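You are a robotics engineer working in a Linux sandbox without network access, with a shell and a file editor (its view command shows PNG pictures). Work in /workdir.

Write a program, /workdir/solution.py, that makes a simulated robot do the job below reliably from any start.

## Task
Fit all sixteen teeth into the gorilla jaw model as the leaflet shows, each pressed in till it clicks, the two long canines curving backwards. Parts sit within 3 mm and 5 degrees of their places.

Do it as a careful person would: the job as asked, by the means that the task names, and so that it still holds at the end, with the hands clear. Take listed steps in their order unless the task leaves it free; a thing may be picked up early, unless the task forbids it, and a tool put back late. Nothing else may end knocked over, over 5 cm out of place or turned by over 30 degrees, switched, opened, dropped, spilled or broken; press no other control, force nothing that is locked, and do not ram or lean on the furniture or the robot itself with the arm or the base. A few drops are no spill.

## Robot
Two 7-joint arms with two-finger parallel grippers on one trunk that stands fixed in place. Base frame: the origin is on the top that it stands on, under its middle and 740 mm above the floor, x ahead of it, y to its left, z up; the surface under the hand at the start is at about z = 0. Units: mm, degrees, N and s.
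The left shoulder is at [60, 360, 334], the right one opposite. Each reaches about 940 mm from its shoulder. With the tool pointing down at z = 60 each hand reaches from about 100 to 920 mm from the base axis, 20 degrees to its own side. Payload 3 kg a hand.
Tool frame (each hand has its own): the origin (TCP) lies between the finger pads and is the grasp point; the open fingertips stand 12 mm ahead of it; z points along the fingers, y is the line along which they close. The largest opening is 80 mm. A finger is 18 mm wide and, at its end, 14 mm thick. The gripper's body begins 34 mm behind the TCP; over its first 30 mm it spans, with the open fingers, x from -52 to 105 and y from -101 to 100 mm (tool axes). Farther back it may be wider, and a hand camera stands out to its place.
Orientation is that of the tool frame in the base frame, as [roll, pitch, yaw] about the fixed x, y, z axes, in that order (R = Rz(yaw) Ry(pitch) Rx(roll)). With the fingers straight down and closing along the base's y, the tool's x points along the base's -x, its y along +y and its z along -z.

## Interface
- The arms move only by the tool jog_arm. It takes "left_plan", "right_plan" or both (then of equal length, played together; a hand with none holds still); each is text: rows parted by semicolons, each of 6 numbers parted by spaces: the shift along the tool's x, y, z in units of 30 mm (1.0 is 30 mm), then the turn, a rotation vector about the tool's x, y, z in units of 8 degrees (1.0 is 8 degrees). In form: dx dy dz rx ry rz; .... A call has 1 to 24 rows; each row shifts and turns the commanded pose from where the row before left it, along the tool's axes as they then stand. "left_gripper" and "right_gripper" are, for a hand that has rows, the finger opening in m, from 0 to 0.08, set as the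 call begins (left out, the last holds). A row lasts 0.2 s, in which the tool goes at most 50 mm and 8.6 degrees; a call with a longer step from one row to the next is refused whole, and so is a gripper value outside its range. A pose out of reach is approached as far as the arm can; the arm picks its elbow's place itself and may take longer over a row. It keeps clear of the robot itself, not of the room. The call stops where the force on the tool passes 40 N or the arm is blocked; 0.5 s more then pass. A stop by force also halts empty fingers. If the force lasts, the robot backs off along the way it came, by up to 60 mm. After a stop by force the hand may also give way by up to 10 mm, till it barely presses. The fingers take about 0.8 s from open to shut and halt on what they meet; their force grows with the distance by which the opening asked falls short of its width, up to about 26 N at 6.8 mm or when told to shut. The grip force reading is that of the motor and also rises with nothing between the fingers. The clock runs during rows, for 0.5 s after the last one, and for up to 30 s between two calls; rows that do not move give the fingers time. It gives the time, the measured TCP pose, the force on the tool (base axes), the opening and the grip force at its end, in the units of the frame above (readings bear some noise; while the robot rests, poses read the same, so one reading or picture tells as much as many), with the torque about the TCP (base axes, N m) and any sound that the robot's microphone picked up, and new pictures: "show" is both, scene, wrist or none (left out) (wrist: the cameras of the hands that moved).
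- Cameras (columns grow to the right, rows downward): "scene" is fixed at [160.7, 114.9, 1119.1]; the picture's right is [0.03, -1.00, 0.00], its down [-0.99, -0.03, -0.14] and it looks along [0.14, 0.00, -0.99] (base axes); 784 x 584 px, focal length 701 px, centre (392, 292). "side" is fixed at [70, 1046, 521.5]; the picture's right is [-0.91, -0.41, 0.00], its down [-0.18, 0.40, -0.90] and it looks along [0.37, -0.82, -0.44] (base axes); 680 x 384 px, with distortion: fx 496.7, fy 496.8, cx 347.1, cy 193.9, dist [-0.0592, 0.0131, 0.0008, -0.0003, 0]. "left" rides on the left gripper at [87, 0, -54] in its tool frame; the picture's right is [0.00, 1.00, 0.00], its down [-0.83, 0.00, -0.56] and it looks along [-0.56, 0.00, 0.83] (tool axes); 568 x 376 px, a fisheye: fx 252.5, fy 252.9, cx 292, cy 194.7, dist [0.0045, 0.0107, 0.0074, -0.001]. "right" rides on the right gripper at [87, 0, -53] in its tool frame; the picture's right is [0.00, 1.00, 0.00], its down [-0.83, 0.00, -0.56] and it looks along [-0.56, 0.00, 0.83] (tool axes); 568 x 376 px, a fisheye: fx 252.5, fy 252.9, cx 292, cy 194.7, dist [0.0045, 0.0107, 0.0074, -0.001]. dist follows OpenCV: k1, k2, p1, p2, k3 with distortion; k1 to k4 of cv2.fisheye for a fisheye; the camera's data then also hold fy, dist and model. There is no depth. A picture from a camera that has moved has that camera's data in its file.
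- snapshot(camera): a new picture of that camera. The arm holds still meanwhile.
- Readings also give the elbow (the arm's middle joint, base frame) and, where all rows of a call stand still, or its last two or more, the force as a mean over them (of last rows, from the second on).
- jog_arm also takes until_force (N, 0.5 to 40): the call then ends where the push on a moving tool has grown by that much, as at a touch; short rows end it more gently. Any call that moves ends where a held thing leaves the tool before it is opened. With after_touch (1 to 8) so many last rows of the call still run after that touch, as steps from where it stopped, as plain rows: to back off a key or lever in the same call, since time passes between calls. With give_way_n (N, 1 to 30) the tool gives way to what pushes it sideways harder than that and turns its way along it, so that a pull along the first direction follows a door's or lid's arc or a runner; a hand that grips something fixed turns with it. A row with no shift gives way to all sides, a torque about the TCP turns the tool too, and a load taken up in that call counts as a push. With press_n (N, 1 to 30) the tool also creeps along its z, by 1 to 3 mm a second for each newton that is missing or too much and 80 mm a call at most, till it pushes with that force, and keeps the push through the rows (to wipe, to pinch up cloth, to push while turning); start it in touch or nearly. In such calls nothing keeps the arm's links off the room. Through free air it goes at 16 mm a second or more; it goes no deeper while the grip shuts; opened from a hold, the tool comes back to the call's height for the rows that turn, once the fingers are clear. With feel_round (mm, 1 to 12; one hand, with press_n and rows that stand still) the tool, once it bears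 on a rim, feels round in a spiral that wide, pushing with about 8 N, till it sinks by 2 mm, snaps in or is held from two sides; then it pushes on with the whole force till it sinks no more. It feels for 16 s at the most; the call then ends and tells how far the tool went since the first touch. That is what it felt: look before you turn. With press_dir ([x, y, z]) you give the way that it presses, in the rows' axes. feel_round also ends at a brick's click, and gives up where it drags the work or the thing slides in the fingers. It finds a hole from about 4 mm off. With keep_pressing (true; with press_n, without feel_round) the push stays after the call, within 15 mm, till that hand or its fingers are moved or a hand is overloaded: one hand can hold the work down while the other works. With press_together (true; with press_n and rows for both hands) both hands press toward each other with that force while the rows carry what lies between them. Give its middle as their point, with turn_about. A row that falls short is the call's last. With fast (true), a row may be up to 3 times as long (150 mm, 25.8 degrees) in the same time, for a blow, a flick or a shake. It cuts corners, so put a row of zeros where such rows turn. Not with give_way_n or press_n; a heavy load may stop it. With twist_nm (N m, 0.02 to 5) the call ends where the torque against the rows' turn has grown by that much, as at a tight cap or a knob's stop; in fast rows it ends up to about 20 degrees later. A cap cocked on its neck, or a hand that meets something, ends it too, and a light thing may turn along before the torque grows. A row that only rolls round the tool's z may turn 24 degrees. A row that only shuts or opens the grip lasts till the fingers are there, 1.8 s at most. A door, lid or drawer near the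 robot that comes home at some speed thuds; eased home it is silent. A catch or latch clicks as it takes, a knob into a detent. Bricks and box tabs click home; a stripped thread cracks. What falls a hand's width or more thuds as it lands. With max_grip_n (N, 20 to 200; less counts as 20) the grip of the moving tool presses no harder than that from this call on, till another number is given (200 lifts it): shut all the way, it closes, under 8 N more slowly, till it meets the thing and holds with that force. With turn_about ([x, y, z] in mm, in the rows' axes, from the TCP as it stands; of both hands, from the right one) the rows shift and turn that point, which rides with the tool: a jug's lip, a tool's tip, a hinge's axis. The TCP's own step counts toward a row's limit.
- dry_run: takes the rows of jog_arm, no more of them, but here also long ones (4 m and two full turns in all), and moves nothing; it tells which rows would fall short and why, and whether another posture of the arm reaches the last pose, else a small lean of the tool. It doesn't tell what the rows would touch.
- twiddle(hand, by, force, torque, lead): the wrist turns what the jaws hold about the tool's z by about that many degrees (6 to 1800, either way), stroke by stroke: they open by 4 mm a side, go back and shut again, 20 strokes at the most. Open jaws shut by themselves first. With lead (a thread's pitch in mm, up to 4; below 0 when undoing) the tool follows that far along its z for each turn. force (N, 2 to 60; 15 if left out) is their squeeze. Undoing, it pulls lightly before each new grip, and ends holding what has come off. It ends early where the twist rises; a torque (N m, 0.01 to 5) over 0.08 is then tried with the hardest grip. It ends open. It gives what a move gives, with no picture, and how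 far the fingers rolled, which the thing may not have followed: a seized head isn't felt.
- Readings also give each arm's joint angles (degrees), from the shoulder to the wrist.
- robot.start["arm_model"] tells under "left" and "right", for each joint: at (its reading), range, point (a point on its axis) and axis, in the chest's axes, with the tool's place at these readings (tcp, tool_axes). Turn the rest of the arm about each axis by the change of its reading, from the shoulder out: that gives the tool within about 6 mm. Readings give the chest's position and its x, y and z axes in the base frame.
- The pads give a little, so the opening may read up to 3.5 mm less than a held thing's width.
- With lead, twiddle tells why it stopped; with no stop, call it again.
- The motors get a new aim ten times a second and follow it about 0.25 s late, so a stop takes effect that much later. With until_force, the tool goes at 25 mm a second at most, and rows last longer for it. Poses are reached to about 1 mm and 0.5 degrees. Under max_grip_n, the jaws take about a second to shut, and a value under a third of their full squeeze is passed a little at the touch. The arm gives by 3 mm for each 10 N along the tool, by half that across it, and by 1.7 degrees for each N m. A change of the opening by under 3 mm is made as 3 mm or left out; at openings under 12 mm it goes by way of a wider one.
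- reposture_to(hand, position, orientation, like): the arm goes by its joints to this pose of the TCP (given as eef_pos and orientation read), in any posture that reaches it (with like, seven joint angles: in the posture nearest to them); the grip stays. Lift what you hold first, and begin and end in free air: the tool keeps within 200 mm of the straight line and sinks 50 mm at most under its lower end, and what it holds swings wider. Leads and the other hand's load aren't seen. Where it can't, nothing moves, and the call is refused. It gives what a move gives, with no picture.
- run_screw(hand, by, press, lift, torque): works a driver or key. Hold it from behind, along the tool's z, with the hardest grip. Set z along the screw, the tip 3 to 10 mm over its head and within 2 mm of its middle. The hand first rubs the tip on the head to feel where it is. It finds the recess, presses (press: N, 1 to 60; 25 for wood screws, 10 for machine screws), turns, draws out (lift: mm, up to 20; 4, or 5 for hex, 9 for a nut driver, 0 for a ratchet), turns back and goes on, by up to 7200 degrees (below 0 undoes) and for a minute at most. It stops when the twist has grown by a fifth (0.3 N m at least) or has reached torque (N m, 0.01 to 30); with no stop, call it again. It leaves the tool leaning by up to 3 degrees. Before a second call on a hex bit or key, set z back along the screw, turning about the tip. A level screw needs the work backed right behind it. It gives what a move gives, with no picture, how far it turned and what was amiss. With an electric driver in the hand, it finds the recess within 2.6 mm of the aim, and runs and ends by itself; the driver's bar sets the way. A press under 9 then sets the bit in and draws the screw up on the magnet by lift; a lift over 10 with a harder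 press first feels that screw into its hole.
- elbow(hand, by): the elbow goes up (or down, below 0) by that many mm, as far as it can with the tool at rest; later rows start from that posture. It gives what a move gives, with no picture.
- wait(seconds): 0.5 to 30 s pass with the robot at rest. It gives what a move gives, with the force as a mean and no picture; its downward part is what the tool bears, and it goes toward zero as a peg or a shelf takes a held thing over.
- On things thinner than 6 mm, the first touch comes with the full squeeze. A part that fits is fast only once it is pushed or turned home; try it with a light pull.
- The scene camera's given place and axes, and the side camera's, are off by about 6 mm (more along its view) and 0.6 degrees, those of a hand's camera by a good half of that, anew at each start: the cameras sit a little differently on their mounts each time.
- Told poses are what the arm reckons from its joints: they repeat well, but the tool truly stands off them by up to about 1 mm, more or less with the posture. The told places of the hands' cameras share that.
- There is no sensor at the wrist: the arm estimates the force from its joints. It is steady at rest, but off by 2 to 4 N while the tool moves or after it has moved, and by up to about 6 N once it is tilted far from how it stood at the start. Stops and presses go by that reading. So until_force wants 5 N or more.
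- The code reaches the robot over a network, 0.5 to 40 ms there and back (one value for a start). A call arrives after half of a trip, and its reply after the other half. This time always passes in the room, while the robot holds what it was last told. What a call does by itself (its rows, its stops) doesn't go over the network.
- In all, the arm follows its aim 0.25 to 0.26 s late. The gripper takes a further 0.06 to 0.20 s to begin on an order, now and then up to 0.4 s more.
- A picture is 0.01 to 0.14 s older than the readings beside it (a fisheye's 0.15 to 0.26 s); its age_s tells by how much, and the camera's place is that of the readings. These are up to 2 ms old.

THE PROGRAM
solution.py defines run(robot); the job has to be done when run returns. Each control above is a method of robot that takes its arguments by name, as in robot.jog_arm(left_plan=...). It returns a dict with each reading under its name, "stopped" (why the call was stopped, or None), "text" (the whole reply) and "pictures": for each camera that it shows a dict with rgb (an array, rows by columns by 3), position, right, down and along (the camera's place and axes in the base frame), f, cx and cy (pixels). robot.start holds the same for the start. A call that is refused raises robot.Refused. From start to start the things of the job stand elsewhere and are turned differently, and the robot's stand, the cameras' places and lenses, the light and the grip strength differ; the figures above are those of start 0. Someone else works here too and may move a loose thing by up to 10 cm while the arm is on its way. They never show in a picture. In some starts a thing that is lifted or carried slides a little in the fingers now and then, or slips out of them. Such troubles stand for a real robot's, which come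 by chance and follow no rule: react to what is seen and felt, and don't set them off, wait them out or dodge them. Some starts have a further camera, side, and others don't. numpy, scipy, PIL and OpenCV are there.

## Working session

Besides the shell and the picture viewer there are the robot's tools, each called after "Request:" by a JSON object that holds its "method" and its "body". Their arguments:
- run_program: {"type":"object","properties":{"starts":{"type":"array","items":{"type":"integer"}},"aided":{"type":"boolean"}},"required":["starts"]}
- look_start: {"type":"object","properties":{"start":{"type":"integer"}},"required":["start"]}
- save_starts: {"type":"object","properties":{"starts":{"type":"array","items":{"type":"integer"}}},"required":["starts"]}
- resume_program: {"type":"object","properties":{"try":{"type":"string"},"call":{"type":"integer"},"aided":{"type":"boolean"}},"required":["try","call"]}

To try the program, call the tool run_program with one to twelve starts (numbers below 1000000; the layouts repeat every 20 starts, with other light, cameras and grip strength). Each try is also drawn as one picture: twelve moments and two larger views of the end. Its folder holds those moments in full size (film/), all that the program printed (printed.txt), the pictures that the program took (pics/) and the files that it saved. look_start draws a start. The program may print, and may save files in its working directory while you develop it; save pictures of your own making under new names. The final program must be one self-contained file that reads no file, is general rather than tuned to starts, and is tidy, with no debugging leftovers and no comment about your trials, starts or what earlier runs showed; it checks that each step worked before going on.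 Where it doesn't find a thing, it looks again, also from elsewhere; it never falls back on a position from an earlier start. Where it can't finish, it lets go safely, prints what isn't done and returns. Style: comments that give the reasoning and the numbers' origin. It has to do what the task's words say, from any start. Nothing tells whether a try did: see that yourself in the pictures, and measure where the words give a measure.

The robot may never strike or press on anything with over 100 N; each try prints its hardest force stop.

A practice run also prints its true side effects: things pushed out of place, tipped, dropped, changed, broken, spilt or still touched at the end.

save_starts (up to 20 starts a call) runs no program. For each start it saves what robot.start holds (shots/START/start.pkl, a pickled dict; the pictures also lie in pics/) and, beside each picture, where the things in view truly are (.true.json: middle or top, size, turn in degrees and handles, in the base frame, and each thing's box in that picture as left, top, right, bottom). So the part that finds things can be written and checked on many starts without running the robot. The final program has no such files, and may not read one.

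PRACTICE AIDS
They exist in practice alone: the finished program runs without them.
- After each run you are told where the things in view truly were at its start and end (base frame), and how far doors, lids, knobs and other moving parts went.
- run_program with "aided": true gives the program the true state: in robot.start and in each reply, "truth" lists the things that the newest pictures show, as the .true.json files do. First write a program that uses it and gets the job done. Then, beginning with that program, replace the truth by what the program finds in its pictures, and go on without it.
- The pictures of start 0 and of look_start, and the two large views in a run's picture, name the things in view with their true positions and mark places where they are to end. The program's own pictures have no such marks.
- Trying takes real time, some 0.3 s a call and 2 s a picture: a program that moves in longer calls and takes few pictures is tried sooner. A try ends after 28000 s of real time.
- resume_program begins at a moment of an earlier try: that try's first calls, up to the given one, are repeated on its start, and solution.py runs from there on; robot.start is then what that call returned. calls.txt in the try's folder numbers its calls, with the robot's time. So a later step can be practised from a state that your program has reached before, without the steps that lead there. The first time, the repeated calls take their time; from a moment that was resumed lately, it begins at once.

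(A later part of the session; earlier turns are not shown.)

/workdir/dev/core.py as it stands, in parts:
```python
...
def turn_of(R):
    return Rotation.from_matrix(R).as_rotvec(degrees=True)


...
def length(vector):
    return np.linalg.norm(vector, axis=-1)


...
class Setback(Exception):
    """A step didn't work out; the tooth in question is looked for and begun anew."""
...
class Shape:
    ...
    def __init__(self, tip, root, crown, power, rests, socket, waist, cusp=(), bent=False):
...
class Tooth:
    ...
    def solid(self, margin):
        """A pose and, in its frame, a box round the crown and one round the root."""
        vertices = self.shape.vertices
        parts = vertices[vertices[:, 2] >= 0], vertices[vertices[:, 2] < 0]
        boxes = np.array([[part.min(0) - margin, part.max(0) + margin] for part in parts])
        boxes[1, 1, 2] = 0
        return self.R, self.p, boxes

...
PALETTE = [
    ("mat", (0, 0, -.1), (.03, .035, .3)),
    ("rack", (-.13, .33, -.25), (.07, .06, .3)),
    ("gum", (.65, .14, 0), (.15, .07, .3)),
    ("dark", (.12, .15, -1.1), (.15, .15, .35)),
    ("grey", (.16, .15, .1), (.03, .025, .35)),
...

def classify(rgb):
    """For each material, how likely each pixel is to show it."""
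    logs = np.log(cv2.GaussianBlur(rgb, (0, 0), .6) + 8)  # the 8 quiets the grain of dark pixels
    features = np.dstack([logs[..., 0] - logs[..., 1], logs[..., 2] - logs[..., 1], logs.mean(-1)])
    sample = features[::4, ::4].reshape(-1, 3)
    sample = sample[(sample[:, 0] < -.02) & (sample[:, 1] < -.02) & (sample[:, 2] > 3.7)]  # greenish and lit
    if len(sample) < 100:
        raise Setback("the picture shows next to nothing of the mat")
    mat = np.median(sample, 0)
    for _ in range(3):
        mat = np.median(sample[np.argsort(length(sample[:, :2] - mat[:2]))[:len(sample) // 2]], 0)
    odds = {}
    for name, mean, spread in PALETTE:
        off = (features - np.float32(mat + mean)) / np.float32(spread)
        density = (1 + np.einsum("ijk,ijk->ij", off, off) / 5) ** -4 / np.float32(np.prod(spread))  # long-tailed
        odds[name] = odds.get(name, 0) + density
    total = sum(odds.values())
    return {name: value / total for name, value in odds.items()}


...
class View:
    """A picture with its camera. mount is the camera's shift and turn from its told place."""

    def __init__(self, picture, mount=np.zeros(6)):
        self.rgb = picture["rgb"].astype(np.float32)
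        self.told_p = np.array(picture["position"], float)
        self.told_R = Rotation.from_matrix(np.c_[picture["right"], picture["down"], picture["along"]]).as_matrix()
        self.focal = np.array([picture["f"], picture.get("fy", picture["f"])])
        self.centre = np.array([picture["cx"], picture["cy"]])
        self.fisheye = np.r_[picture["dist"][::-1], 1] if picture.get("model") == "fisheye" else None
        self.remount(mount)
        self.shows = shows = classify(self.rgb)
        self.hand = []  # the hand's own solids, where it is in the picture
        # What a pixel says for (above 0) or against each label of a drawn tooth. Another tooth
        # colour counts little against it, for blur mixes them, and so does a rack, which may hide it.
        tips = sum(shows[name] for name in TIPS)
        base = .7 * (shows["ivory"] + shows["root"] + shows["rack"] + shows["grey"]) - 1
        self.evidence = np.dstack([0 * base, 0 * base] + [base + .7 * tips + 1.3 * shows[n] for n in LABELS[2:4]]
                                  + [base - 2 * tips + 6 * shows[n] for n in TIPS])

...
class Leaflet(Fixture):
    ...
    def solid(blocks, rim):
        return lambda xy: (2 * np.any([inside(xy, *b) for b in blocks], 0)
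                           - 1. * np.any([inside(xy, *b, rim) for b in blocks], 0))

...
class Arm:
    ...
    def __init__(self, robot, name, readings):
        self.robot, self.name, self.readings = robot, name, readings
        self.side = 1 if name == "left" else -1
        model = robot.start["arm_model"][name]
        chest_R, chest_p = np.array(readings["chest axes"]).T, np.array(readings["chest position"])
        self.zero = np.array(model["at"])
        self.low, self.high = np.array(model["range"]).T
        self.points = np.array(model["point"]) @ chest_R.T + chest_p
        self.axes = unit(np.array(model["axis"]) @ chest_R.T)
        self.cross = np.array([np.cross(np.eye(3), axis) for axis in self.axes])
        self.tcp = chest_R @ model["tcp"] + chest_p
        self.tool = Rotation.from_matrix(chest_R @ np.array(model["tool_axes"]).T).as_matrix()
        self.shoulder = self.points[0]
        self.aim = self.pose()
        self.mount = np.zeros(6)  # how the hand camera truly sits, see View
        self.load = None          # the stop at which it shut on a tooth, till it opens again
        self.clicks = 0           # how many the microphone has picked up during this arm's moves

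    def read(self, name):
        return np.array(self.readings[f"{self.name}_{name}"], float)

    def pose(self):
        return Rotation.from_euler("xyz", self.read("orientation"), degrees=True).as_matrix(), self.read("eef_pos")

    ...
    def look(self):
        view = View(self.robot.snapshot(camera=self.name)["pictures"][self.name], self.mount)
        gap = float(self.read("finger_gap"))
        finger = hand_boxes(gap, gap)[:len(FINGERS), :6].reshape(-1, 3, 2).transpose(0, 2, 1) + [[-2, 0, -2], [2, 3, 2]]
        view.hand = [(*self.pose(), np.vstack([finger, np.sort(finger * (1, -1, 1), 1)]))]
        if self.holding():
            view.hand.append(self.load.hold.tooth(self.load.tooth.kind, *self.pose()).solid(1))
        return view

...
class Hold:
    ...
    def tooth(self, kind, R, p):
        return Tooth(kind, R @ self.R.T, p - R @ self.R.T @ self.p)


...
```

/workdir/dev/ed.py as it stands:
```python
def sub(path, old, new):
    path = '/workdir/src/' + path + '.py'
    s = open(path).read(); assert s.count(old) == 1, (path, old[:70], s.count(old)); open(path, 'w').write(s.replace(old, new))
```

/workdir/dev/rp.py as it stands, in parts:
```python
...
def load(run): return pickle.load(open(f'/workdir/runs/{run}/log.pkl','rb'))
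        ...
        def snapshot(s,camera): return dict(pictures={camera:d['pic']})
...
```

```bash
cd /workdir && cat src/h_job.py
```

```text
# ---------------------------------------------------------------- the job

TOUCH = 10.  # N; the force reading is off by up to 6 N with nothing touched


def find_held(view, guess, R, p, gap):
    """The tooth in a hand at this pose, for it may have slid or turned between the pads."""
    # The crown's sides are too dark to be told from the pads beside them.
    side, view = np.array([[[-60, gap / 2 - 2, -40], [60, 60, 60]]]), copy(view)
    view.hand = [(R, p, side), (R @ rz(180), p, side)]
    ray = unit(guess.middle - view.p)
    axes = np.c_[ray, R[:, 1], np.cross(ray, R[:, 1])]

    def rated(start, spread):
        tooth, met = fit_tooth(view, start, spread, axes=axes, reaches=(8, 6, 4, 3, 2))
        return met * Sketch(view, tooth).support(view.evidence)[1], tooth

    # Along the camera's ray a picture tells less than the grip does, so long as nothing has slid.
    score, tooth = rated(guess, (.2, 1, 2, 3, 1, 2))
    if score > .5:
        return tooth
    starts = [guess.turned(turn(roll * guess.R[:, 2]), guess.p).turned(turn(pitch * R[:, 1]), guess.middle)
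              .moved(np.eye(3), R @ (x, 0, z)) for x, z, pitch, roll in itertools.product(
                  range(-12, 13, 4), range(-8, 17, 4), range(-45, 46, 15), (0, -40, 40))]
    starts = sorted(starts, key=lambda start: -Sketch(view, start).support(view.evidence)[0])[:8]
    score, tooth = max([(1.25 * score, tooth)] + [rated(start, (2, 1, 2, 3, 8, 3)) for start in starts],
                       key=lambda pair: pair[0])
    if score < .2:
        raise Setback(f"the {guess.kind} doesn't show in the hand")
    return tooth


class Job:
    def __init__(self, robot):
        self.robot, readings = robot, dict(robot.start)
        self.arms = [Arm(robot, name, readings) for name in ("left", "right")]
        self.world = self.planner = None
        self.lost = dict.fromkeys(ORDER, 0)  # teeth that even a search of the whole table didn't turn up
        self.hints = []  # where a tooth was last seen before it went missing

    # ------------------------------------------------------------ going about

    @staticmethod
    def rise(arm):
        R, p = arm.aim
        high = arm.above(R, p)
        if length((high - p)[:2]) > 1 and p[2] < TRAVEL - HOVER:  # straight out of its place first
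            arm.reach(R, p + HOVER * UP)
        if p[2] < TRAVEL - 1:
            arm.reach(R, high)

    def travel(self, stop):
        """Up, and over to the place above a stop. The other arm waits aside."""
        for arm in sorted(self.arms, key=lambda arm: arm is stop.arm):
            goal = stop if arm is stop.arm else arm.rest
            high = arm.above(goal.R, goal.p)
            if length(arm.aim[1] - high) > 3 or length(turn_of(arm.aim[0].T @ goal.R)) > 1:
                self.rise(arm)
                *detour, last = self.planner.route(arm, goal.q)
                for q in detour:
                    arm.swing(q)
                arm.swing(last, (goal.R, high))

    def hover(self, stop, height):
        """Come to at least this height over a stop and take a picture. Empty fingers open wide, out of the view."""
        self.travel(stop)
        gap = None if stop.arm.load else 80.
        boxes = hand_boxes(0, gap or stop.gap)
        obstacles, p = self.world.obstacles(stop.tooth), stop.p + height * UP
        while p[2] < TRAVEL and hand_room(obstacles, boxes, stop.R, p) < 5:
            p = p + 10 * UP
        stop.arm.reach(stop.R, p, gap=gap, rest=3)  # the rest is for the picture, which is up to 0.26 s old
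        return stop.arm.look()

    def look_at(self, point, arms, distance=250., azimuth=0., slope=85.):
        """A picture of a point, from as near this direction as an arm can go."""
        stops = [Stop(*looking(point, distance + back, azimuth + aside, slope - flatter),
                      abs(aside) / 15 + flatter / 8 + back / 20)
                 for aside in range(-150, 181, 30) for flatter in (0, 15, 30) for back in (0, 60)]
        stop = self.planner.best([stop for stop in stops if stop.p[2] >= TRAVEL], arms)
        if stop is None:
            raise Setback("no arm can look there")
        return self.hover(stop, 0.)

    # ------------------------------------------------------------ seeing

    def survey(self):
        """Find the fixtures in the scene picture, then everything more exactly with the hands."""
        for arm in self.arms:  # over the leaflet, which is 260 mm high, and aside
            arm.reach(arm.aim[0], np.r_[arm.aim[1][:2], 380.])
        for arm in self.arms:
            p = PARK * (1, arm.side, 1)
            arm.swing(arm.solve(DOWN[None], p[None])[0][0], (DOWN, p))
        scene = View(self.robot.snapshot(camera="scene")["pictures"]["scene"])
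        jaw = Jaw(*search(scene, Jaw, (400, 0), (280, 450), range(0, 360, 3), 4)[:2], Jaw.SOCKETS)
        racks = [Rack(*search(scene, Rack, (400, jaw.p[1] + arm.side * 330), (280, 260), range(0, 180, 3), 4)[:2], [])
                 for arm in self.arms]
        leaflet = Leaflet(*search(scene, Leaflet, (580, 0), (160, 450), range(-20, 21, 2), 5)[:2], [])
        self.world = world = World(jaw, racks, leaflet)
        world.widen(scene)
        if "side" in self.robot.start["pictures"]:
            x, y, z = self.robot.start["pictures"]["side"]["position"]
            world.furniture = np.vstack([world.furniture, post(x, y, 50, z + 40)])
        self.planner = Planner(world, self.arms)
        for arm, rack in zip(self.arms, racks):
            self.survey_side(arm, rack)

    def survey_side(self, arm, rack):
        """Look at the jaw and a rack from all round; their rims also tell how the camera sits on the hand."""
        world, jaw = self.world, self.world.jaw
        views = [self.look_at(jaw.p + 50 * UP, [arm], 230, azimuth * arm.side, slope)
                 for azimuth, slope in ((0, 70), (-70, 60), (60, 80))]
        before = jaw.p
        jaw.yaw, jaw.p, _ = search(views[0], Jaw, jaw.p, (36, 36), jaw.yaw + np.arange(-4, 5), 1.5)
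        arm.mount = adjust(views, [(jaw, jaw.holes)], world.solids, arm.mount)[0]
        if arm is self.arms[0]:  # the scene camera errs alike for all that it shows
            for fixture in (world.leaflet, *world.racks):
                fixture.p = fixture.p + (jaw.p - before) * (1, 1, 0)
        views.append(self.look_at(rack.p, [arm], 290))
        rack.yaw, rack.p, _ = search(views[-1], Rack, rack.p, (36, 36), rack.yaw + np.arange(-4, 5), 1.5)
        adjust(views[-1:], [(rack, [])], world.solids)
        rack.holes = read_holes(views[-1], rack)
        # From over its corners, for a rack hides the teeth that lie against it.
        views += [self.look_at(rack.p + (x, y * arm.side, 0), [arm], 270)
                  for x, y in ((90, -130), (-70, -130), (-70, 130), (90, 130))]
        arm.mount, met = adjust(views, [(jaw, jaw.holes), (rack, rack.holes)], world.solids, arm.mount, 3., (3, 2, 2))
        if (met[:, 1] < .6 * met[:, 0]).any():
            raise Setback("the jaw or a rack isn't where it seemed to be")
        for view in views:
            world.take_in(view)

    def refresh(self, view, fixture, point):
        """Refit a fixture to the rims near a point. False where they don't show as they should."""
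        holes = [hole for hole in self.world.empty(fixture)
                 if length(fixture.local(point)[:2] - (hole.x, hole.y)) < 80]
        before = fixture.yaw, fixture.p
        (seen, met), = adjust([view], [(fixture, holes)], self.world.solids, loose=2., reaches=(5, 4, 3, 2))[1]
        if seen < 8 or met < .55 * seen:
            fixture.yaw, fixture.p = before
        return met >= .55 * seen

    def find_again(self, fixture, arm):
        """Look for a fixture that has been moved, by 10 cm at the most."""
        view = self.look_at(fixture.p + fixture.TOP * UP, [arm], 330)
        fixture.yaw, fixture.p, _ = search(view, type(fixture), fixture.p, (130, 130),
                                           fixture.yaw + np.arange(-40, 41, 2), 2)
        adjust([view], [(fixture, self.world.empty(fixture))], self.world.solids)
        self.world.take_in(view)

    def missing(self, kind):
        """How many teeth of a kind are neither fitted nor known to be anywhere."""
        return len(self.world.open_sockets(kind)) - sum(t.kind == kind and t.trust > .3 for t in self.world.teeth)

    def seek(self, azimuth=0.):
        """Look at all that is doubtful, where a tooth was lost, and then everywhere, till none is missing."""
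        world, looked = self.world, []
        everywhere = list(grid([260, 420, 570], np.arange(-600, 601, 200), [0]))
        while any(self.missing(kind) > self.lost[kind] for kind in ORDER):
            doubtful = [t.middle for t in world.teeth if t.trust <= .3] + [s[:3] for s in world.strays]
            here = (self.hints or [world.jaw.p])[-1]
            points = [(p, 200.) for p in sorted(doubtful, key=lambda p: length(p - here))] + [
                (p, 300.) for p in self.hints[::-1] + sorted(everywhere, key=lambda p: length(p - here))]
            points = [(p, d) for p, d in points if all(length((p - q)[:2]) > 30 or d < e for q, e in looked)]
            if not points:
                break
            looked.append(points[0])
            with suppress(Setback):  # a place that can't be looked at is left out
                world.take_in(self.look_at(points[0][0], self.arms, points[0][1], azimuth))
        self.hints, self.lost = [], {kind: max(self.missing(kind), 0) for kind in ORDER}

    def inspect(self):
        """See from above that every tooth that clicked is in its socket; if not, that socket is open again."""
        world, jaw = self.world, self.world.jaw
        view = self.look_at(jaw.p + jaw.TOP * UP, self.arms, 230)
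        if not self.refresh(view, jaw, jaw.p):
            self.find_again(jaw, self.arms[0])
            raise Setback("the jaw has been moved")
        for socket in list(world.fitted):
            rows, columns, labels = Sketch(view, jaw.seated(socket)).pixels()
            if view.shows["ivory"][rows, columns][labels == LABELS.index("ivory")].mean() < .25:
                world.fitted.remove(socket)

    # ------------------------------------------------------------ taking and bringing

    @staticmethod
    def close_to(stop, old):
        return (stop.arm is old.arm and length((stop.p - old.p)[:2]) < 15
                and length(turn_of(stop.R.T @ old.R)) < 20)

    def approach(self, stop, plan):
        """Bring a hand over a tooth. plan gives the possible stops for it, and is asked again after a close look."""
        world = self.world
        for _ in range(3):
            arm, tooth, old = stop.arm, stop.tooth, stop
            view, fixture = self.hover(stop, HOVER), world.holder(tooth)[0]
            if fixture and not self.refresh(view, fixture, tooth.p):
                self.find_again(fixture, arm)
                raise Setback("a rack or the jaw has been moved")
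            tooth.trust = 0.
            world.take_in(view)
            same = [t for t in world.teeth if length(t.middle - tooth.middle) < 20 and t.trust > .4]
            if not same or same[0].kind != tooth.kind:
                self.hints.append(tooth.middle)
                raise Setback(f"the {tooth.kind} isn't where it was")
            stop = min(plan(same[0]), key=self.planner.effort, default=None)
            if stop is None:
                raise Setback(f"from close by, there is no room to take the {tooth.kind}")
            if self.close_to(stop, old):
                arm.reach(stop.R, np.r_[stop.p[:2], arm.aim[1][2]], gap=stop.gap, rest=4)
                return stop
        raise Setback(f"the plan for the {tooth.kind} doesn't settle")

    def take(self, stop):
        arm, tooth = stop.arm, stop.tooth
        arm.reach(stop.R, stop.p, until_force=TOUCH)
        width = arm.grip(0)
        self.world.teeth.remove(tooth)
        self.hints.append(tooth.middle)
        arm.load = stop
        if not min(2 * tooth.shape.half.min(), stop.hold.width) - 5 < width < stop.hold.width + 3:
            arm.release(stop.gap)
            self.world.teeth.append(replace(tooth, trust=0.))
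            raise Setback(f"the fingers missed the {tooth.kind}")

    def bring(self, take, targets):
        """Carry the held tooth over the best target and aim there from a picture; gives the stop to go down to."""
        arm, kind = take.arm, take.tooth.kind
        stop = self.planner.best(list(targets(take.hold)), [arm])
        for _ in range(4):
            if stop is None:
                raise Setback(f"the {kind} can't be brought anywhere as it is held")
            # With its tip 25 mm over the rim, the root doesn't hide the hole from the camera.
            view, old = self.hover(stop, 25 + SHAPES[kind].depth - stop.drop), stop
            if not arm.holding():
                raise Setback(f"the {kind} slipped out")
            R, p = arm.pose()
            held = find_held(view, arm.load.hold.tooth(kind, R, p), R, p, arm.read("finger_gap"))
            hold = Hold(held.R.T @ R, (p - held.p) @ held.R, take.hold.width)
            arm.load, view.hand[-1] = replace(take, hold=hold), held.solid(.5)
            aimed = self.refresh(view, stop.fixture, stop.tooth.p)
            if not aimed:
                self.find_again(stop.fixture, arm)
            stop = self.planner.best(list(targets(hold)), [arm])
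            if aimed and stop and self.close_to(stop, old):
                return stop
        raise Setback(f"the aim for the {kind} doesn't settle")

    @staticmethod
    def enter(stop, short):
        """Lower a root into its hole, to this much short of the stop.

        Where the tip meets the rim, it is tried nearer the camera and farther from it:
        that is the way in which a picture errs most. A tip finds its hole from 2.4 mm off.
        """
        arm, along = stop.arm, unit(stop.R[:, 0] * (1, 1, 0))
        rim = stop.p[2] - stop.drop + stop.tooth.shape.depth  # the TCP's height at which the tip is level with it
        for aside in (0, 3, -3, 6, -6):
            p = stop.p + aside * along
            arm.reach(stop.R, np.r_[p[:2], max(arm.aim[1][2], rim + 5)])
            arm.move(stop.R, p + short * UP, until_force=TOUCH)
            if not arm.holding():
                break
            if arm.pose()[1][2] < rim - 5:
                return
            arm.reach(stop.R, np.r_[p[:2], max(arm.aim[1][2], rim) + 5])
        raise Setback(f"the {stop.tooth.kind}'s root didn't find the hole")

    def leave(self, stop):
        """Let go of the tooth at a stop. It is looked at again before it is next taken."""
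        failures = stop.arm.load.tooth.failures
        stop.arm.release(stop.gap)
        self.world.teeth.append(replace(stop.tooth, trust=.5, failures=failures))

    def stand_up(self, take, targets):
        """From lying to standing in a rack."""
        self.take(take)
        stop = self.bring(take, targets)
        self.enter(stop, 0.)
        self.leave(stop)

    def fit(self, take, targets):
        """From standing to its socket."""
        self.take(take)
        stop = self.bring(take, targets)
        arm, clicks = stop.arm, stop.arm.clicks
        self.enter(stop, 3.)
        # The arm is a spring of 3 mm for each 10 N, so steps of 2 mm raise the push by 7 N each.
        # A socket takes up to 25 N, and the reading may be 6 N off.
        for _ in range(14):
            if arm.clicks > clicks or arm.read("contact_force")[2] > 32 or not arm.holding():
                break
            arm.shift(-2 * UP, step=1.)
        arm.move(*arm.pose())  # take the push off before the fingers let go
        if arm.clicks == clicks:
            self.leave(stop)
            raise Setback(f"the {take.tooth.kind} didn't click")
        arm.release(stop.gap)
        self.world.fitted.append(stop.hole)

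    def shift(self, take, targets):
        """From a tight place to a clearing."""
        self.take(take)
        stop = self.planner.best(list(targets(take.hold)), [take.arm])
        if stop is None:
            raise Setback(f"no clearing is in reach of the {take.tooth.kind}")
        self.set_down(stop)

    def drag(self, stop):
        """Out of a corner, under the fingertips: their rubber holds it better than the mat does."""
        arm, tooth = stop.arm, stop.tooth
        arm.move(stop.R, stop.p - 3 * UP, until_force=TOUCH)
        arm.shift(stop.way, step=2., press_n=TOUCH)
        arm.aim = arm.pose()
        self.world.teeth.remove(tooth)
        self.world.teeth.append(replace(tooth.moved(np.eye(3), stop.way / 2), trust=0.))  # to be looked at

    def set_down(self, stop):
        arm = stop.arm
        self.travel(stop)
        arm.reach(stop.R, stop.p + HOVER * UP)
        if not arm.holding():
            raise Setback("the tooth slipped out")
        arm.move(stop.R, stop.p, until_force=TOUCH)
        self.leave(stop)

    def let_go(self):
        """Put back what a hand still holds; or note where it fell."""
        for arm in [arm for arm in self.arms if arm.load]:
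            arm.grip(0)  # a stop may have halted the empty fingers
            if arm.holding():
                self.set_down(arm.load)
            else:
                self.hints.append(arm.aim[1] * (1, 1, 0))
                arm.load = None

    # ------------------------------------------------------------ the whole

    def moves(self, kind):
        """Groups of moves that bring a tooth of this kind nearer its socket, the more direct ones first.

        A move is a tooth, what gives the stops to begin it with, and what carries it out from one of them.
        """
        world, planner = self.world, self.planner

        def carry(tooth, finish, holds, targets):
            return tooth, lambda seen: planner.pairs(seen, holds, targets, self.arms), partial(finish, targets=targets)

        teeth = [tooth for tooth in world.teeth if tooth.kind == kind]
        yield [carry(tooth, self.fit, upright_holds, partial(planner.socket_stops, kind))
               for tooth in teeth if tooth.tilt < 30]
        seats = planner.seats(kind)
        yield [carry(tooth, self.stand_up, upright_holds if tooth.tilt < 30 else leaning_holds,
                     partial(rack_stops, seats)) for tooth in teeth if tooth.tilt < 135]
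        yield [(tooth, planner.drags, self.drag) for tooth in teeth if tooth.tilt >= 135]  # on its cusps: it topples
        # A tooth in a tight place is moved to a clearing; failing that, one that is in its way.
        neighbours = [other for other in world.teeth if other not in teeth
                      and any(length(other.middle - tooth.middle) < 60 for tooth in teeth)]
        lying = [tooth for group in (teeth, neighbours) for tooth in sorted(group, key=lambda tooth: tooth.failures)
                 if tooth.tilt >= 30]
        for tooth in lying:
            yield [carry(tooth, self.shift, level_holds, partial(spot_stops, planner.spots(tooth)))]
        for tooth in lying:
            yield [(tooth, planner.drags, self.drag)]

    def advance(self, kind):
        """Make the best move for this kind. False where there is none."""
        for patience in (4, 9):  # a tooth that keeps failing waits till all else has been tried
            for group in self.moves(kind):
                options = [(stop, plan, move) for tooth, plan, move in group
                           if tooth.failures < patience for stop in plan(tooth)]
                if options:
                    stop, plan, move = min(options, key=lambda option: option[0].cost + option[0].tooth.failures)
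                    stop.tooth.failures += 1
                    move(self.approach(stop, plan))
                    self.hints, self.planner.doubt = [], 0
                    return True
        return False

    def fit_all(self, kind):
        searches = 0
        for _ in range(60):
            try:
                self.let_go()
                if not self.world.open_sockets(kind):
                    self.inspect()
                    if not self.world.open_sockets(kind):
                        return
                self.seek(120. * searches)
                if not self.advance(kind):
                    searches += 1
                    if searches == 3:
                        return
                    self.lost[kind] = 0
                    for tooth in self.world.teeth:  # nothing can be done as things seem: look afresh
                        tooth.trust *= tooth.kind != kind
            except Setback as setback:
                print(f"Beginning anew: {setback}.")
                self.planner.rethink()

    def persist(self, step):
        """Try a step up to three times."""
        for _ in range(3):
            try:
                step()
                return True
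            except Setback as setback:
                print(f"Trying again: {setback}.")
        return False

    def run(self):
        if not self.persist(self.survey):
            print("Not done: the jaw and the racks weren't found, so no tooth is fitted.")
            return
        for kind in ORDER:
            self.fit_all(kind)
        self.persist(self.let_go)
        for arm in self.arms:
            self.persist(partial(self.travel, arm.rest))
        undone = [socket.kind for socket in self.world.jaw.holes if socket not in self.world.fitted]
        print(f"Not done: {', '.join(undone)}." if undone else "All sixteen teeth have clicked home.")


def run(robot):
    Job(robot).run()
```

```bash
cd /workdir && cat dev/dbg.py dev/mk.sh dev/rp.py dev/lg.py dev/ed.py; ls runs | tail -20
```

```text
# ---- DEBUG WRAPPER (development only)
import pickle, time, traceback
np.set_printoptions(precision=1, suppress=True, linewidth=250)
STOP_AFTER = None
import builtins; print0 = builtins.print
class _Done(Exception): pass
def run(robot):
    log = open('log.txt', 'w'); pics = []
    class Spy:
        Refused = robot.Refused; start = robot.start
        def __getattr__(s, name):
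            def call(**kw):
                r = getattr(robot, name)(**kw); s.n += 1
                if name == 'snapshot':
                    cam = kw['camera']; tr = r.get('truth')
                    if tr is not None: s.truth = tr
                    w = job.world
                    pics.append(dict(cam=cam, n=s.n, pic=r['pictures'][cam], truth=tr, where=[f.name for f in traceback.extract_stack()[-7:-1]],
                        read={k: v for k, v in job.arms[0].readings.items() if k not in ('pictures', 'text', 'arm_model', 'truth')},
                        mount={a.name: a.mount.copy() for a in job.arms}, world=dump(w)))
                    say(f'   [{s.n}] pic {len(pics)-1} {cam}')
                else:
                    h = 'left' if 'left_plan' in kw or kw.get('hand') == 'left' else 'right'
                    if r['stopped'] or r.get('heard') or s.verbose:
                        say(f"   [{s.n}] {name} {h} p={np.array(r[h+'_eef_pos'])} F={np.array(r[h+'_contact_force'])} gap={r[h+'_finger_gap']} heard={r.get('heard')} stop={r['stopped']}")
                return r
            return call
    def dump(w):
        if w is None: return None
        f = lambda x: (x.yaw, x.p.copy(), [(h.kind, h.x, h.y, h.yaw) for h in x.holes])
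        return dict(jaw=f(w.jaw), racks=[f(r) for r in w.racks], leaflet=f(w.leaflet), fitted=[w.jaw.holes.index(h) for h in w.fitted],
                    teeth=[(t.kind, t.R, t.p, t.floor, t.trust, t.failures) for t in w.teeth], strays=list(w.strays), furniture=w.furniture, span=w.span)
    def say(*a): print0(*a, file=log, flush=True)
    spy = Spy(); spy.__dict__.update(n=0, verbose=False, truth=None)
    job = Job(spy); said = []
    def hush(*a):
        said.append(a); say('PRINT', *a)
        if len(said) < 7 or not a[0].startswith('Beginning'): print0(*a)
    globals()['print'] = hush
    def tstr(t): return f'{t.kind} mid={t.middle} tilt={t.tilt:.0f} head={bearing(t.R[:,2]):.0f} floor={t.floor} trust={t.trust:.2f} fail={t.failures}'
    def sstr(s): return f'{s.arm.name} p={s.p} lean={angle_between(-s.R[:,2],UP):.0f} slack={s.slack} w={s.hold.width:.1f} cost={s.cost:.1f} drop={s.drop:.1f}' + (f' hole=({s.hole.x:.0f},{s.hole.y:.0f})' if s.hole else '')
    def err(t, fix=None):
        tr = [x for x in spy.truth or [] if 'tooth' in x['name']]
        if not tr: return ''
        V = t.shape.vertices; c = t.p + t.R @ ((V.max(0) + V.min(0)) / 2); x = min(tr, key=lambda x: length(c - x['centre']))
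        return f" | err={c - x['centre']} true {x['name'][0]} tilt={x['tilt']}"
    def wrap(name, before=None, after=None):
        f = getattr(job, name)
        def g(*a, **k):
            if before: before(*a, **k)
            try: r = f(*a, **k)
            except Setback as e:
                if name in ('advance', 'let_go', 'look_at', 'inspect', 'survey'): say('!! SETBACK', name, e)
                raise
            finally:
                if name == 'advance': spy.verbose = False
            if after: after(r, *a, **k)
            return r
        setattr(job, name, g)
    def begin(s, plan):
        import inspect
        m = inspect.currentframe().f_back.f_back.f_locals['move']; n = getattr(getattr(m, 'func', m), '__name__')
        spy.verbose = n == 'drag'; say(f"== {n} {tstr(s.tooth)} t={job.arms[0].readings['time_s']:.0f} cpu={time.process_time():.0f}")
    wrap('approach', begin)
    wrap('advance', after=lambda r, *a: (r or say('!! SETBACK advance no move'), (_ for _ in ()).throw(_Done()) if STOP_AFTER and len(job.world.fitted) >= STOP_AFTER else None))
    wrap('take', after=lambda r, s: say('  took', tstr(s.tooth), sstr(s), 'gap', s.arm.read('finger_gap'), err(s.tooth)))
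    def brought(r, *a): say('  bring', sstr(r)); spy.verbose = True
    wrap('bring', after=brought)
    held0 = find_held
    def held(view, g, R, p, gap):
        pics[-1]['held'] = (g.kind, g.R, g.p); t = held0(view, g, R, p, gap)
        say('  in hand: shift', (t.middle - g.middle) @ R, 'turn', turn_of(t.R @ g.R.T) @ R, 'support %.2f' % Sketch(view, t).support(view.evidence)[1], err(t)); return t
    globals()['find_held'] = held
    wrap('inspect', after=lambda r: say('  inspected', len(job.world.fitted)))
    st = {}
    wrap('refresh', lambda v, f, p: st.update(p=f.p, yaw=f.yaw), lambda r, v, f, p: say('  refresh', type(f).__name__, r, f.p - st['p'], '%.2f' % (f.yaw - st['yaw'])))
    def surveyed(r):
        w = job.world; say('survey: jaw', w.jaw.p, w.jaw.yaw, 'mounts', [a.mount for a in job.arms], 'holes', [''.join(h.kind[0].upper() if h.yaw else h.kind[0] for h in r.holes) for r in w.racks], 'strays', len(w.strays))
        for t in w.teeth: say('   ', tstr(t))
        if STOP_AFTER == 0: job.seek(); raise _Done()
    wrap('survey', after=surveyed); wrap('let_go'); wrap('look_at')
    try: job.run()
    except _Done: pass
    except Exception: print0(traceback.format_exc()[-300:]); say(traceback.format_exc())
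    finally:
        pickle.dump(dict(pics=pics, world=dump(job.world), start={k: v for k, v in robot.start.items() if k != 'pictures'}), open('log.pkl', 'wb'))
        globals()['find_held'] = held0; print0('calls', spy.n, 'pics', len(pics), 'fitted', len(job.world.fitted), 'cpu %.0f' % time.process_time())
#!/bin/bash
# mk.sh [stop_after]: build the debug solution
cd /workdir/src; cat a_base.py b_models.py c_view.py d_fix.py e_arm.py f_world.py g_plan.py h_job.py > /workdir/dev/core.py
cat /workdir/dev/core.py /workdir/dev/dbg.py | sed "s/^STOP_AFTER = None/STOP_AFTER = ${1:-None}/" > /workdir/solution.py
python -m pyflakes /workdir/dev/core.py 2>/dev/null || python -m py_compile /workdir/solution.py
import pickle,sys,time
exec(open('/workdir/dev/core.py').read())
sys.path.insert(0,'/workdir/dev'); import geo
np.set_printoptions(precision=1,suppress=True,linewidth=200)
def load(run): return pickle.load(open(f'/workdir/runs/{run}/log.pkl','rb'))
def mkworld(d):
    H=lambda hs:[Hole(*h) for h in hs]
    w=World(Jaw(d['jaw'][0],d['jaw'][1],Jaw.SOCKETS),[Rack(r[0],r[1],H(r[2])) for r in d['racks']],Leaflet(*d['leaflet'][:2],[]))
    w.fitted=[Jaw.SOCKETS[i] for i in d['fitted']]; w.teeth=[Tooth(*t) for t in d['teeth']]; w.strays=list(d['strays']); w.span=d.get('span',[-460,690])
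    return w
def restore(L,i,world=None):
    d=L['pics'][i]
    class Rb:
        start=L['start']; Refused=RuntimeError
        def snapshot(s,camera): return dict(pictures={camera:d['pic']})
    job=Job(Rb()); rd=job.arms[0].readings; rd.update(d['read'])
    for a in job.arms: a.aim=a.pose(); a.mount=d['mount'][a.name]
    job.world=mkworld(world or d['world']) if d['world'] else None; job.planner=Planner(job.world,job.arms)
    arm=job.arms[d['cam']=='right']
    return job,arm,(arm.look() if d['cam']!='scene' else View(d['pic']))
def overlay(v,teeth,strays=(),sc=1.5,fixtures=()):
    im=np.clip(cv2.resize(v.rgb,None,fx=sc,fy=sc,interpolation=cv2.INTER_CUBIC),0,255)
    def dots(P,c):
        for u in (v.project(P)+.5)*sc-.5:
            if abs(u).max()<5000: cv2.circle(im,(int(round(u[0])),int(round(u[1]))),0,c,-1)
    for t in teeth:
        if not v.frames(t.p,-20) or v.sight(t.p)<.5: continue
        dots(Sketch(v,t).edges(2,[])[0],(255,0,255))
        u=v.project(t.middle)*sc; cv2.putText(im,t.kind[0],(int(u[0]),int(u[1])),0,.5,(0,0,0),1)
    for f in fixtures:
        for h in f.holes: dots(f.place(hole_border(f,h)[0]),(255,255,0))
        dots(f.place(border(0,0,f.HALF,f.BLOCKS[0,1,2],30,1)[0]),(255,255,0))
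    for s in strays:
        u=v.project(s[:3])*sc; cv2.circle(im,(int(u[0]),int(u[1])),int(s[3]*v.sight(s[:3])*sc),(255,0,0),1)
    return im
def centre(t): V=t.shape.vertices; return t.p+t.R@((V.max(0)+V.min(0))/2)
def after(L,i): return L['pics'][i+1]['world'] if i+1<len(L['pics']) else L['world']
def show(run,idx,out='/workdir/v/o.png',cols=2,sc=1.25,crop=None):
    L=load(run); ims=[]
    for i in idx:
        job,arm,v=restore(L,i,after(L,i)); w=job.world
        im=overlay(v,w.teeth,w.strays,sc,w.fixtures)
        if crop: im=im[int(crop[1]*sc):int(crop[3]*sc),int(crop[0]*sc):int(crop[2]*sc)].copy()
        cv2.putText(im,str(i),(5,15),0,.5,(255,255,0),1); ims.append(im)
    geo.save(out,geo.tile(ims,cols))
def why(job,stops,without):
    w,P=job.world,job.planner; ob=w.obstacles(without); out=[]
    rooms=np.array([hand_room(ob,s.boxes(),s.R,s.p) for s in stops]); st=[s for s,r in zip(stops,rooms) if r>=0]
    out.append(f'n={len(stops)} room={len(st)} (max {rooms.max(initial=-99):.1f})')
    for arm in job.arms if st else ():
        R,p=np.array([s.R for s in st]),np.array([s.p for s in st]); q,a=arm.solve(R,p); q2,b=arm.solve(R,arm.above(R,p),q)
        ok=np.isfinite(a); ok2=ok&np.isfinite(b); ok3=ok2&(a+b<14)
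        tall=ob[ob[:,2]+ob[:,3]>45]
        lk=np.array([link_room(tall,np.array([x,y]))>0 for x,y in zip(arm.balls(q),arm.balls(q2))])&ok3
        pk=np.array([link_room(P.parked[arm],np.array([x,y]))>0 and hand_room(P.parked[arm],s.boxes(),s.R,arm.above(s.R,s.p))>0 for s,x,y in zip(st,arm.balls(q),arm.balls(q2))])&lk
        out.append(f'{arm.name[0]}: ik {ok.sum()} high {ok2.sum()} strain {ok3.sum()} link {lk.sum()} park {pk.sum()}')
    return ' | '.join(out)
if __name__=='__main__':
    show(sys.argv[1],[int(a) for a in sys.argv[2].split(',')],cols=int(sys.argv[3]) if len(sys.argv)>3 else 2,sc=float(sys.argv[4]) if len(sys.argv)>4 else 1.25,crop=[int(a) for a in sys.argv[5].split(',')] if len(sys.argv)>5 else None)
import sys,re
# compact digest: one line per move
run=sys.argv[1]; lo=int(sys.argv[2]) if len(sys.argv)>2 else 0; hi=int(sys.argv[3]) if len(sys.argv)>3 else 999
blocks=[]; 
for l in open(f'/workdir/runs/{run}/log.txt'):
    if l.startswith('=='): blocks.append([l])
    elif blocks: blocks[-1].append(l)
last=None;n=0
for i,b in enumerate(blocks):
    m=re.match(r'== (\w+) (\w)\w+ mid=\[\s*(\S+)\s+(\S+)\s+(\S+?)\s*\] tilt=(\d+) head=(\S+)',b[0]); T=''.join(b)
    pics=re.findall(r'pic (\d+) (\w)',T); sb=re.findall(r'SETBACK \w+ (.*)',T)
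    s=f"{m[1]} {m[2]} ({float(m[3]):.0f},{float(m[4]):.0f},{float(m[5]):.0f}) t{m[6]} h{m[7]}"+(' !! '+'; '.join(x[:60] for x in sb[:2]) if sb else '')
    if s==last: n+=1; continue
    if n and lo<=i<=hi: print('    x',n+1)
    n=0; last=s
    if lo<=i<=hi: print(i,s,('pics %s-%s%s'%(pics[0][0],pics[-1][0],pics[0][1])) if pics else '')
def sub(path, old, new):
    path = '/workdir/src/' + path + '.py'
    s = open(path).read(); assert s.count(old) == 1, (path, old[:70], s.count(old)); open(path, 'w').write(s.replace(old, new))
006_start1
006_start10
006_start3
006_start5
006_start7
006_start8
007_start0
008_start0
009_start0
010_start0
011_start0
012_start0
012_start1
012_start2
012_start3
013_start0
014_start0
015_start0
015_start1
016_start0
```

```bash
cd /workdir && dev/mk.sh && cat > dev/t5.py <<'E'
exec(open('/workdir/dev/rp.py').read().split("if __name__")[0])
np.set_printoptions(precision=2)
for run in sys.argv[1:]:
    L=load(run)
    for cam in ('left','right'):
        offs=[];rots=[]
        for d in L['pics']:
            if d['cam']!=cam: continue
            rd=d['read']; R=Rotation.from_euler('xyz',rd[cam+'_orientation'],degrees=True).as_matrix(); p=np.array(rd[cam+'_eef_pos'])
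            pic=d['pic']; C=Rotation.from_matrix(np.c_[pic['right'],pic['down'],pic['along']]).as_matrix()
            offs.append((np.array(pic['position'])-p)@R); rots.append(R.T@C)
        offs=np.array(offs); rr=np.array([turn_of(r@rots[0].T) for r in rots])
        print(run,cam,len(offs),offs.mean(0),offs.std(0),'rot',rr.mean(0),rr.std(0))
        print(offs[:8].T)
    print({k:v for k,v in L['pics'][3]['pic'].items() if k!='rgb'})
E
python dev/t5.py 015_start0 015_start1; cat start0/pics/000_left.json
```

```text
015_start0 left 46 [ 86.67   0.06 -54.64] [0.46 0.39 0.28] rot [0.01 0.07 0.  ] [0.05 0.07 0.03]
[[ 86.41  87.36  86.43  86.55  86.59  86.59  86.49  86.42]
 [  0.11   0.12  -0.24   0.17   0.17   0.27   0.11   0.12]
 [-54.31 -54.78 -54.67 -54.89 -54.76 -54.76 -54.58 -54.85]]
015_start0 right 64 [ 86.84   0.27 -53.7 ] [0.72 0.86 0.24] rot [ 0.12  0.12 -0.01] [0.05 0.06 0.03]
[[ 87.21  87.7   86.36  87.3   87.01  87.12  87.24  87.38]
 [ -1.17   0.03  -1.15  -0.9   -1.1   -1.    -0.89  -0.89]
 [-53.39 -53.61 -53.5  -53.67 -53.14 -53.61 -53.53 -53.57]]
{'position': array([222. , 132.4, 276.9]), 'right': array([-0.5 ,  0.87, -0.  ]), 'down': array([0.85, 0.49, 0.18]), 'along': array([ 0.16,  0.09, -0.98]), 'f': 252.5, 'cx': 292.0, 'cy': 194.7, 'fy': 252.9, 'dist': array([ 0.  ,  0.01,  0.01, -0.  ]), 'model': 'fisheye', 'age_s': 0.195}
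015_start1 left 63 [ 86.72   0.35 -54.76] [0.61 0.43 0.26] rot [0.02 0.03 0.04] [0.05 0.04 0.03]
[[ 86.53  86.84  86.25  86.81  86.85  86.67  86.67  86.62]
 [  0.58   0.68   0.1    0.5    0.61   0.7    0.61   0.29]
 [-54.67 -55.02 -54.97 -54.8  -54.99 -55.09 -54.44 -55.1 ]]
015_start1 right 89 [ 86.81   0.04 -53.86] [0.72 1.08 0.36] rot [-0.03 -0.04  0.04] [0.04 0.05 0.03]
[[ 86.56  87.67  85.8   86.38  86.3   86.93  86.71  86.42]
 [ -1.18  -0.34  -0.59  -1.05  -1.15  -1.56  -1.51  -1.51]
 [-53.78 -53.62 -54.4  -53.53 -53.8  -53.91 -54.35 -53.83]]
{'position': array([280.9, -89.7, 277.3]), 'right': array([-0.87,  0.5 ,  0.  ]), 'down': array([0.49, 0.85, 0.18]), 'along': array([ 0.09,  0.16, -0.98]), 'f': 252.5, 'cx': 292.0, 'cy': 194.7, 'fy': 252.9, 'dist': array([ 0.  ,  0.01,  0.01, -0.  ]), 'model': 'fisheye', 'age_s': 0.222}
{"position": [408.9, 454.3, 306.3], "right": [-0.0025, 1.0, 0.0014], "down": [0.8278, 0.0012, 0.5611], "along": [0.5611, 0.0025, -0.8278], "f": 252.5, "cx": 292.0, "cy": 194.7, "fy": 252.9, "dist": [0.0045, 0.0107, 0.0074, -0.001], "model": "fisheye", "age_s": 0.218}
```

```bash
cd /workdir && cat > /tmp/e1.py <<'E'
import sys; sys.path.insert(0,'/workdir/dev')
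from ed import sub
sub('c_view','''def classify(rgb):
    """For each material, how likely each pixel is to show it."""
    logs = np.log(cv2.GaussianBlur(rgb, (0, 0), .6) + 8)  # the 8 quiets the grain of dark pixels
    features = np.dstack([logs[..., 0] - logs[..., 1], logs[..., 2] - logs[..., 1], logs.mean(-1)])
    sample = features[::4, ::4].reshape(-1, 3)
    sample = sample[(sample[:, 0] < -.02) & (sample[:, 1] < -.02) & (sample[:, 2] > 3.7)]  # greenish and lit
    if len(sample) < 100:
        raise Setback("the picture shows next to nothing of the mat")
    mat = np.median(sample, 0)
    for _ in range(3):
        mat = np.median(sample[np.argsort(length(sample[:, :2] - mat[:2]))[:len(sample) // 2]], 0)
    odds = {}
    for name, mean, spread in PALETTE:
        off = (features - np.float32(mat + mean)) / np.float32(spread)
''','''def colours(rgb):
    logs = np.log(cv2.GaussianBlur(rgb, (0, 0), .6) + 8)  # the 8 quiets the grain of dark pixels
    return np.dstack([logs[..., 0] - logs[..., 1], logs[..., 2] - logs[..., 1], logs.mean(-1)])


def mat_colour(rgb):
    """The commonest greenish colour in a picture that looks down on the table."""
    pixels = colours(rgb)[::4, ::4].reshape(-1, 3)
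    pixels = pixels[(pixels[:, 0] < -.02) & (pixels[:, 1] < -.02) & (pixels[:, 2] > 3.7)]  # greenish and lit
    if len(pixels) < 100:
        raise Setback("the picture shows next to nothing of the mat")
    mat = np.median(pixels, 0)
    for _ in range(3):
        mat = np.median(pixels[np.argsort(length(pixels[:, :2] - mat[:2]))[:len(pixels) // 2]], 0)
    return mat


def classify(rgb, mat):
    """For each material, how likely each pixel is to show it."""
    pixels, odds = colours(rgb), {}
    for name, mean, spread in PALETTE:
        off = (pixels - np.float32(mat + mean)) / np.float32(spread)
''')
sub('c_view','''    def __init__(self, picture, mount=np.zeros(6)):''','''    def __init__(self, picture, mount=np.zeros(6), mat=None):''')
sub('c_view','''        self.shows = shows = classify(self.rgb)
''','''        self.mat = mat_colour(self.rgb) if mat is None else mat
        self.shows = shows = classify(self.rgb, self.mat)
''')
sub('e_arm','''        self.aim = self.pose()
        self.mount = np.zeros(6)  # how the hand camera truly sits, see View
''','''        self.aim = R, p = self.pose()
        self.eye = (robot.start["pictures"][name]["position"] - p) @ R  # its camera's told place, in the tool frame
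        self.mount = np.zeros(6)  # how the camera truly sits, see View
        self.mat = None           # the mat's colour in the camera's first picture; later ones may not show it
''')
sub('e_arm','''        view = View(self.robot.snapshot(camera=self.name)["pictures"][self.name], self.mount)
        gap = float(self.read("finger_gap"))
''','''        self.readings.update(self.robot.snapshot(camera=self.name))
        (R, p), gap = self.pose(), float(self.read("finger_gap"))
        # The camera is fast to the tool, whereas its told place strays from the tool's with the posture.
        view = View(dict(self.readings["pictures"][self.name], position=p + R @ self.eye), self.mount, self.mat)
        self.mat = view.mat
''')
sub('e_arm','''view.hand = [(*self.pose(), np.vstack''','''view.hand = [(R, p, np.vstack''')
sub('e_arm','''self.load.tooth.kind, *self.pose()).solid(1))''','''self.load.tooth.kind, R, p).solid(1))''')
E
python /tmp/e1.py && dev/mk.sh && cat dev/t4.py && cat > dev/t5.py <<'E'
exec(open('/workdir/dev/rp.py').read().split("if __name__")[0])
np.set_printoptions(precision=2)
for run in sys.argv[1:]:
    L=load(run)
    for cam in ('left','right'):
        M=np.array([mat_colour(d['pic']['rgb'].astype(np.float32)) for d in L['pics'] if d['cam']==cam and d['pic']['along'][2]<-.7])
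        print(run,cam,len(M),M[0],np.median(M,0),M.std(0),M.min(0),M.max(0))
E
python dev/t5.py 015_start0 015_start1 012_start2 012_start3
```

```text
exec(open('/workdir/dev/rp.py').read().split("if __name__")[0])
# collect in-hand cases
out=[]
for run in sys.argv[1:]:
    L=load(run)
    for i,d in enumerate(L['pics']):
        if 'held' not in d: continue
        job,arm,v=restore(L,i); g=Tooth(*d['held']); R,p=arm.pose(); gap=arm.read('finger_gap')
        side=np.array([[[-60,gap/2-2,-40],[60,60,60]]]); v.hand=[(R,p,side),(R@rz(180),p,side)]
        ray=unit(g.middle-v.p); axes=np.c_[ray,R[:,1],np.cross(ray,R[:,1])]
        t,met=fit_tooth(v,g,(.2,1,2,3,1,2),axes=axes,reaches=(8,6,4,3,2))
        t2,met2=fit_tooth(v,t,(2,1,2,3,8,3),axes=axes,reaches=(4,3,2))
        tr=[x for x in d['truth'] or [] if 'tooth' in x['name']]; x=min(tr,key=lambda x:length(centre(t)-x['centre']))
        e=lambda t:(centre(t)-x['centre'])@axes
        if length(e(g))<15: print(run[-2:],i,d['cam'][0],g.kind[0],'L' if angle_between(g.R[:,2],-R[:,2])>15 else 'U','g',e(g),'t',e(t),'%.2f %.2f'%(met,Sketch(v,t).support(v.evidence)[1]),'loose %.1f p%.0f %.2f'%(e(t2)[0],turn_of(t2.R@g.R.T)@R[:,1],met2),'tilt %d/%d'%(g.tilt,x['tilt']))
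015_start0 left 33 [-0.17 -0.16  4.86] [-0.17 -0.16  4.82] [0.01 0.01 0.08] [-0.18 -0.17  4.68] [-0.16 -0.13  4.96]
015_start0 right 61 [-0.15 -0.16  4.65] [-0.15 -0.16  4.71] [0.   0.   0.06] [-0.16 -0.16  4.59] [-0.15 -0.14  4.87]
015_start1 left 60 [-0.17 -0.14  4.91] [-0.18 -0.13  4.96] [0.01 0.01 0.12] [-0.2  -0.15  4.71] [-0.17 -0.11  5.17]
015_start1 right 72 [-0.18 -0.1   4.91] [-0.19 -0.1   4.91] [0.01 0.01 0.1 ] [-0.21 -0.12  4.6 ] [-0.17 -0.08  5.07]
012_start2 left 8 [-0.16 -0.16  4.83] [-0.16 -0.16  4.91] [0.   0.   0.05] [-0.16 -0.17  4.83] [-0.16 -0.15  4.98]
012_start2 right 9 [-0.15 -0.15  4.83] [-0.15 -0.15  4.95] [0.  0.  0.1] [-0.16 -0.16  4.74] [-0.15 -0.15  5.03]
012_start3 left 9 [-0.18 -0.14  4.84] [-0.18 -0.14  4.82] [0.   0.01 0.06] [-0.19 -0.14  4.69] [-0.18 -0.12  4.9 ]
012_start3 right 8 [-0.13 -0.16  4.99] [-0.13 -0.17  4.91] [0.   0.   0.06] [-0.14 -0.17  4.81] [-0.13 -0.16  4.99]
```

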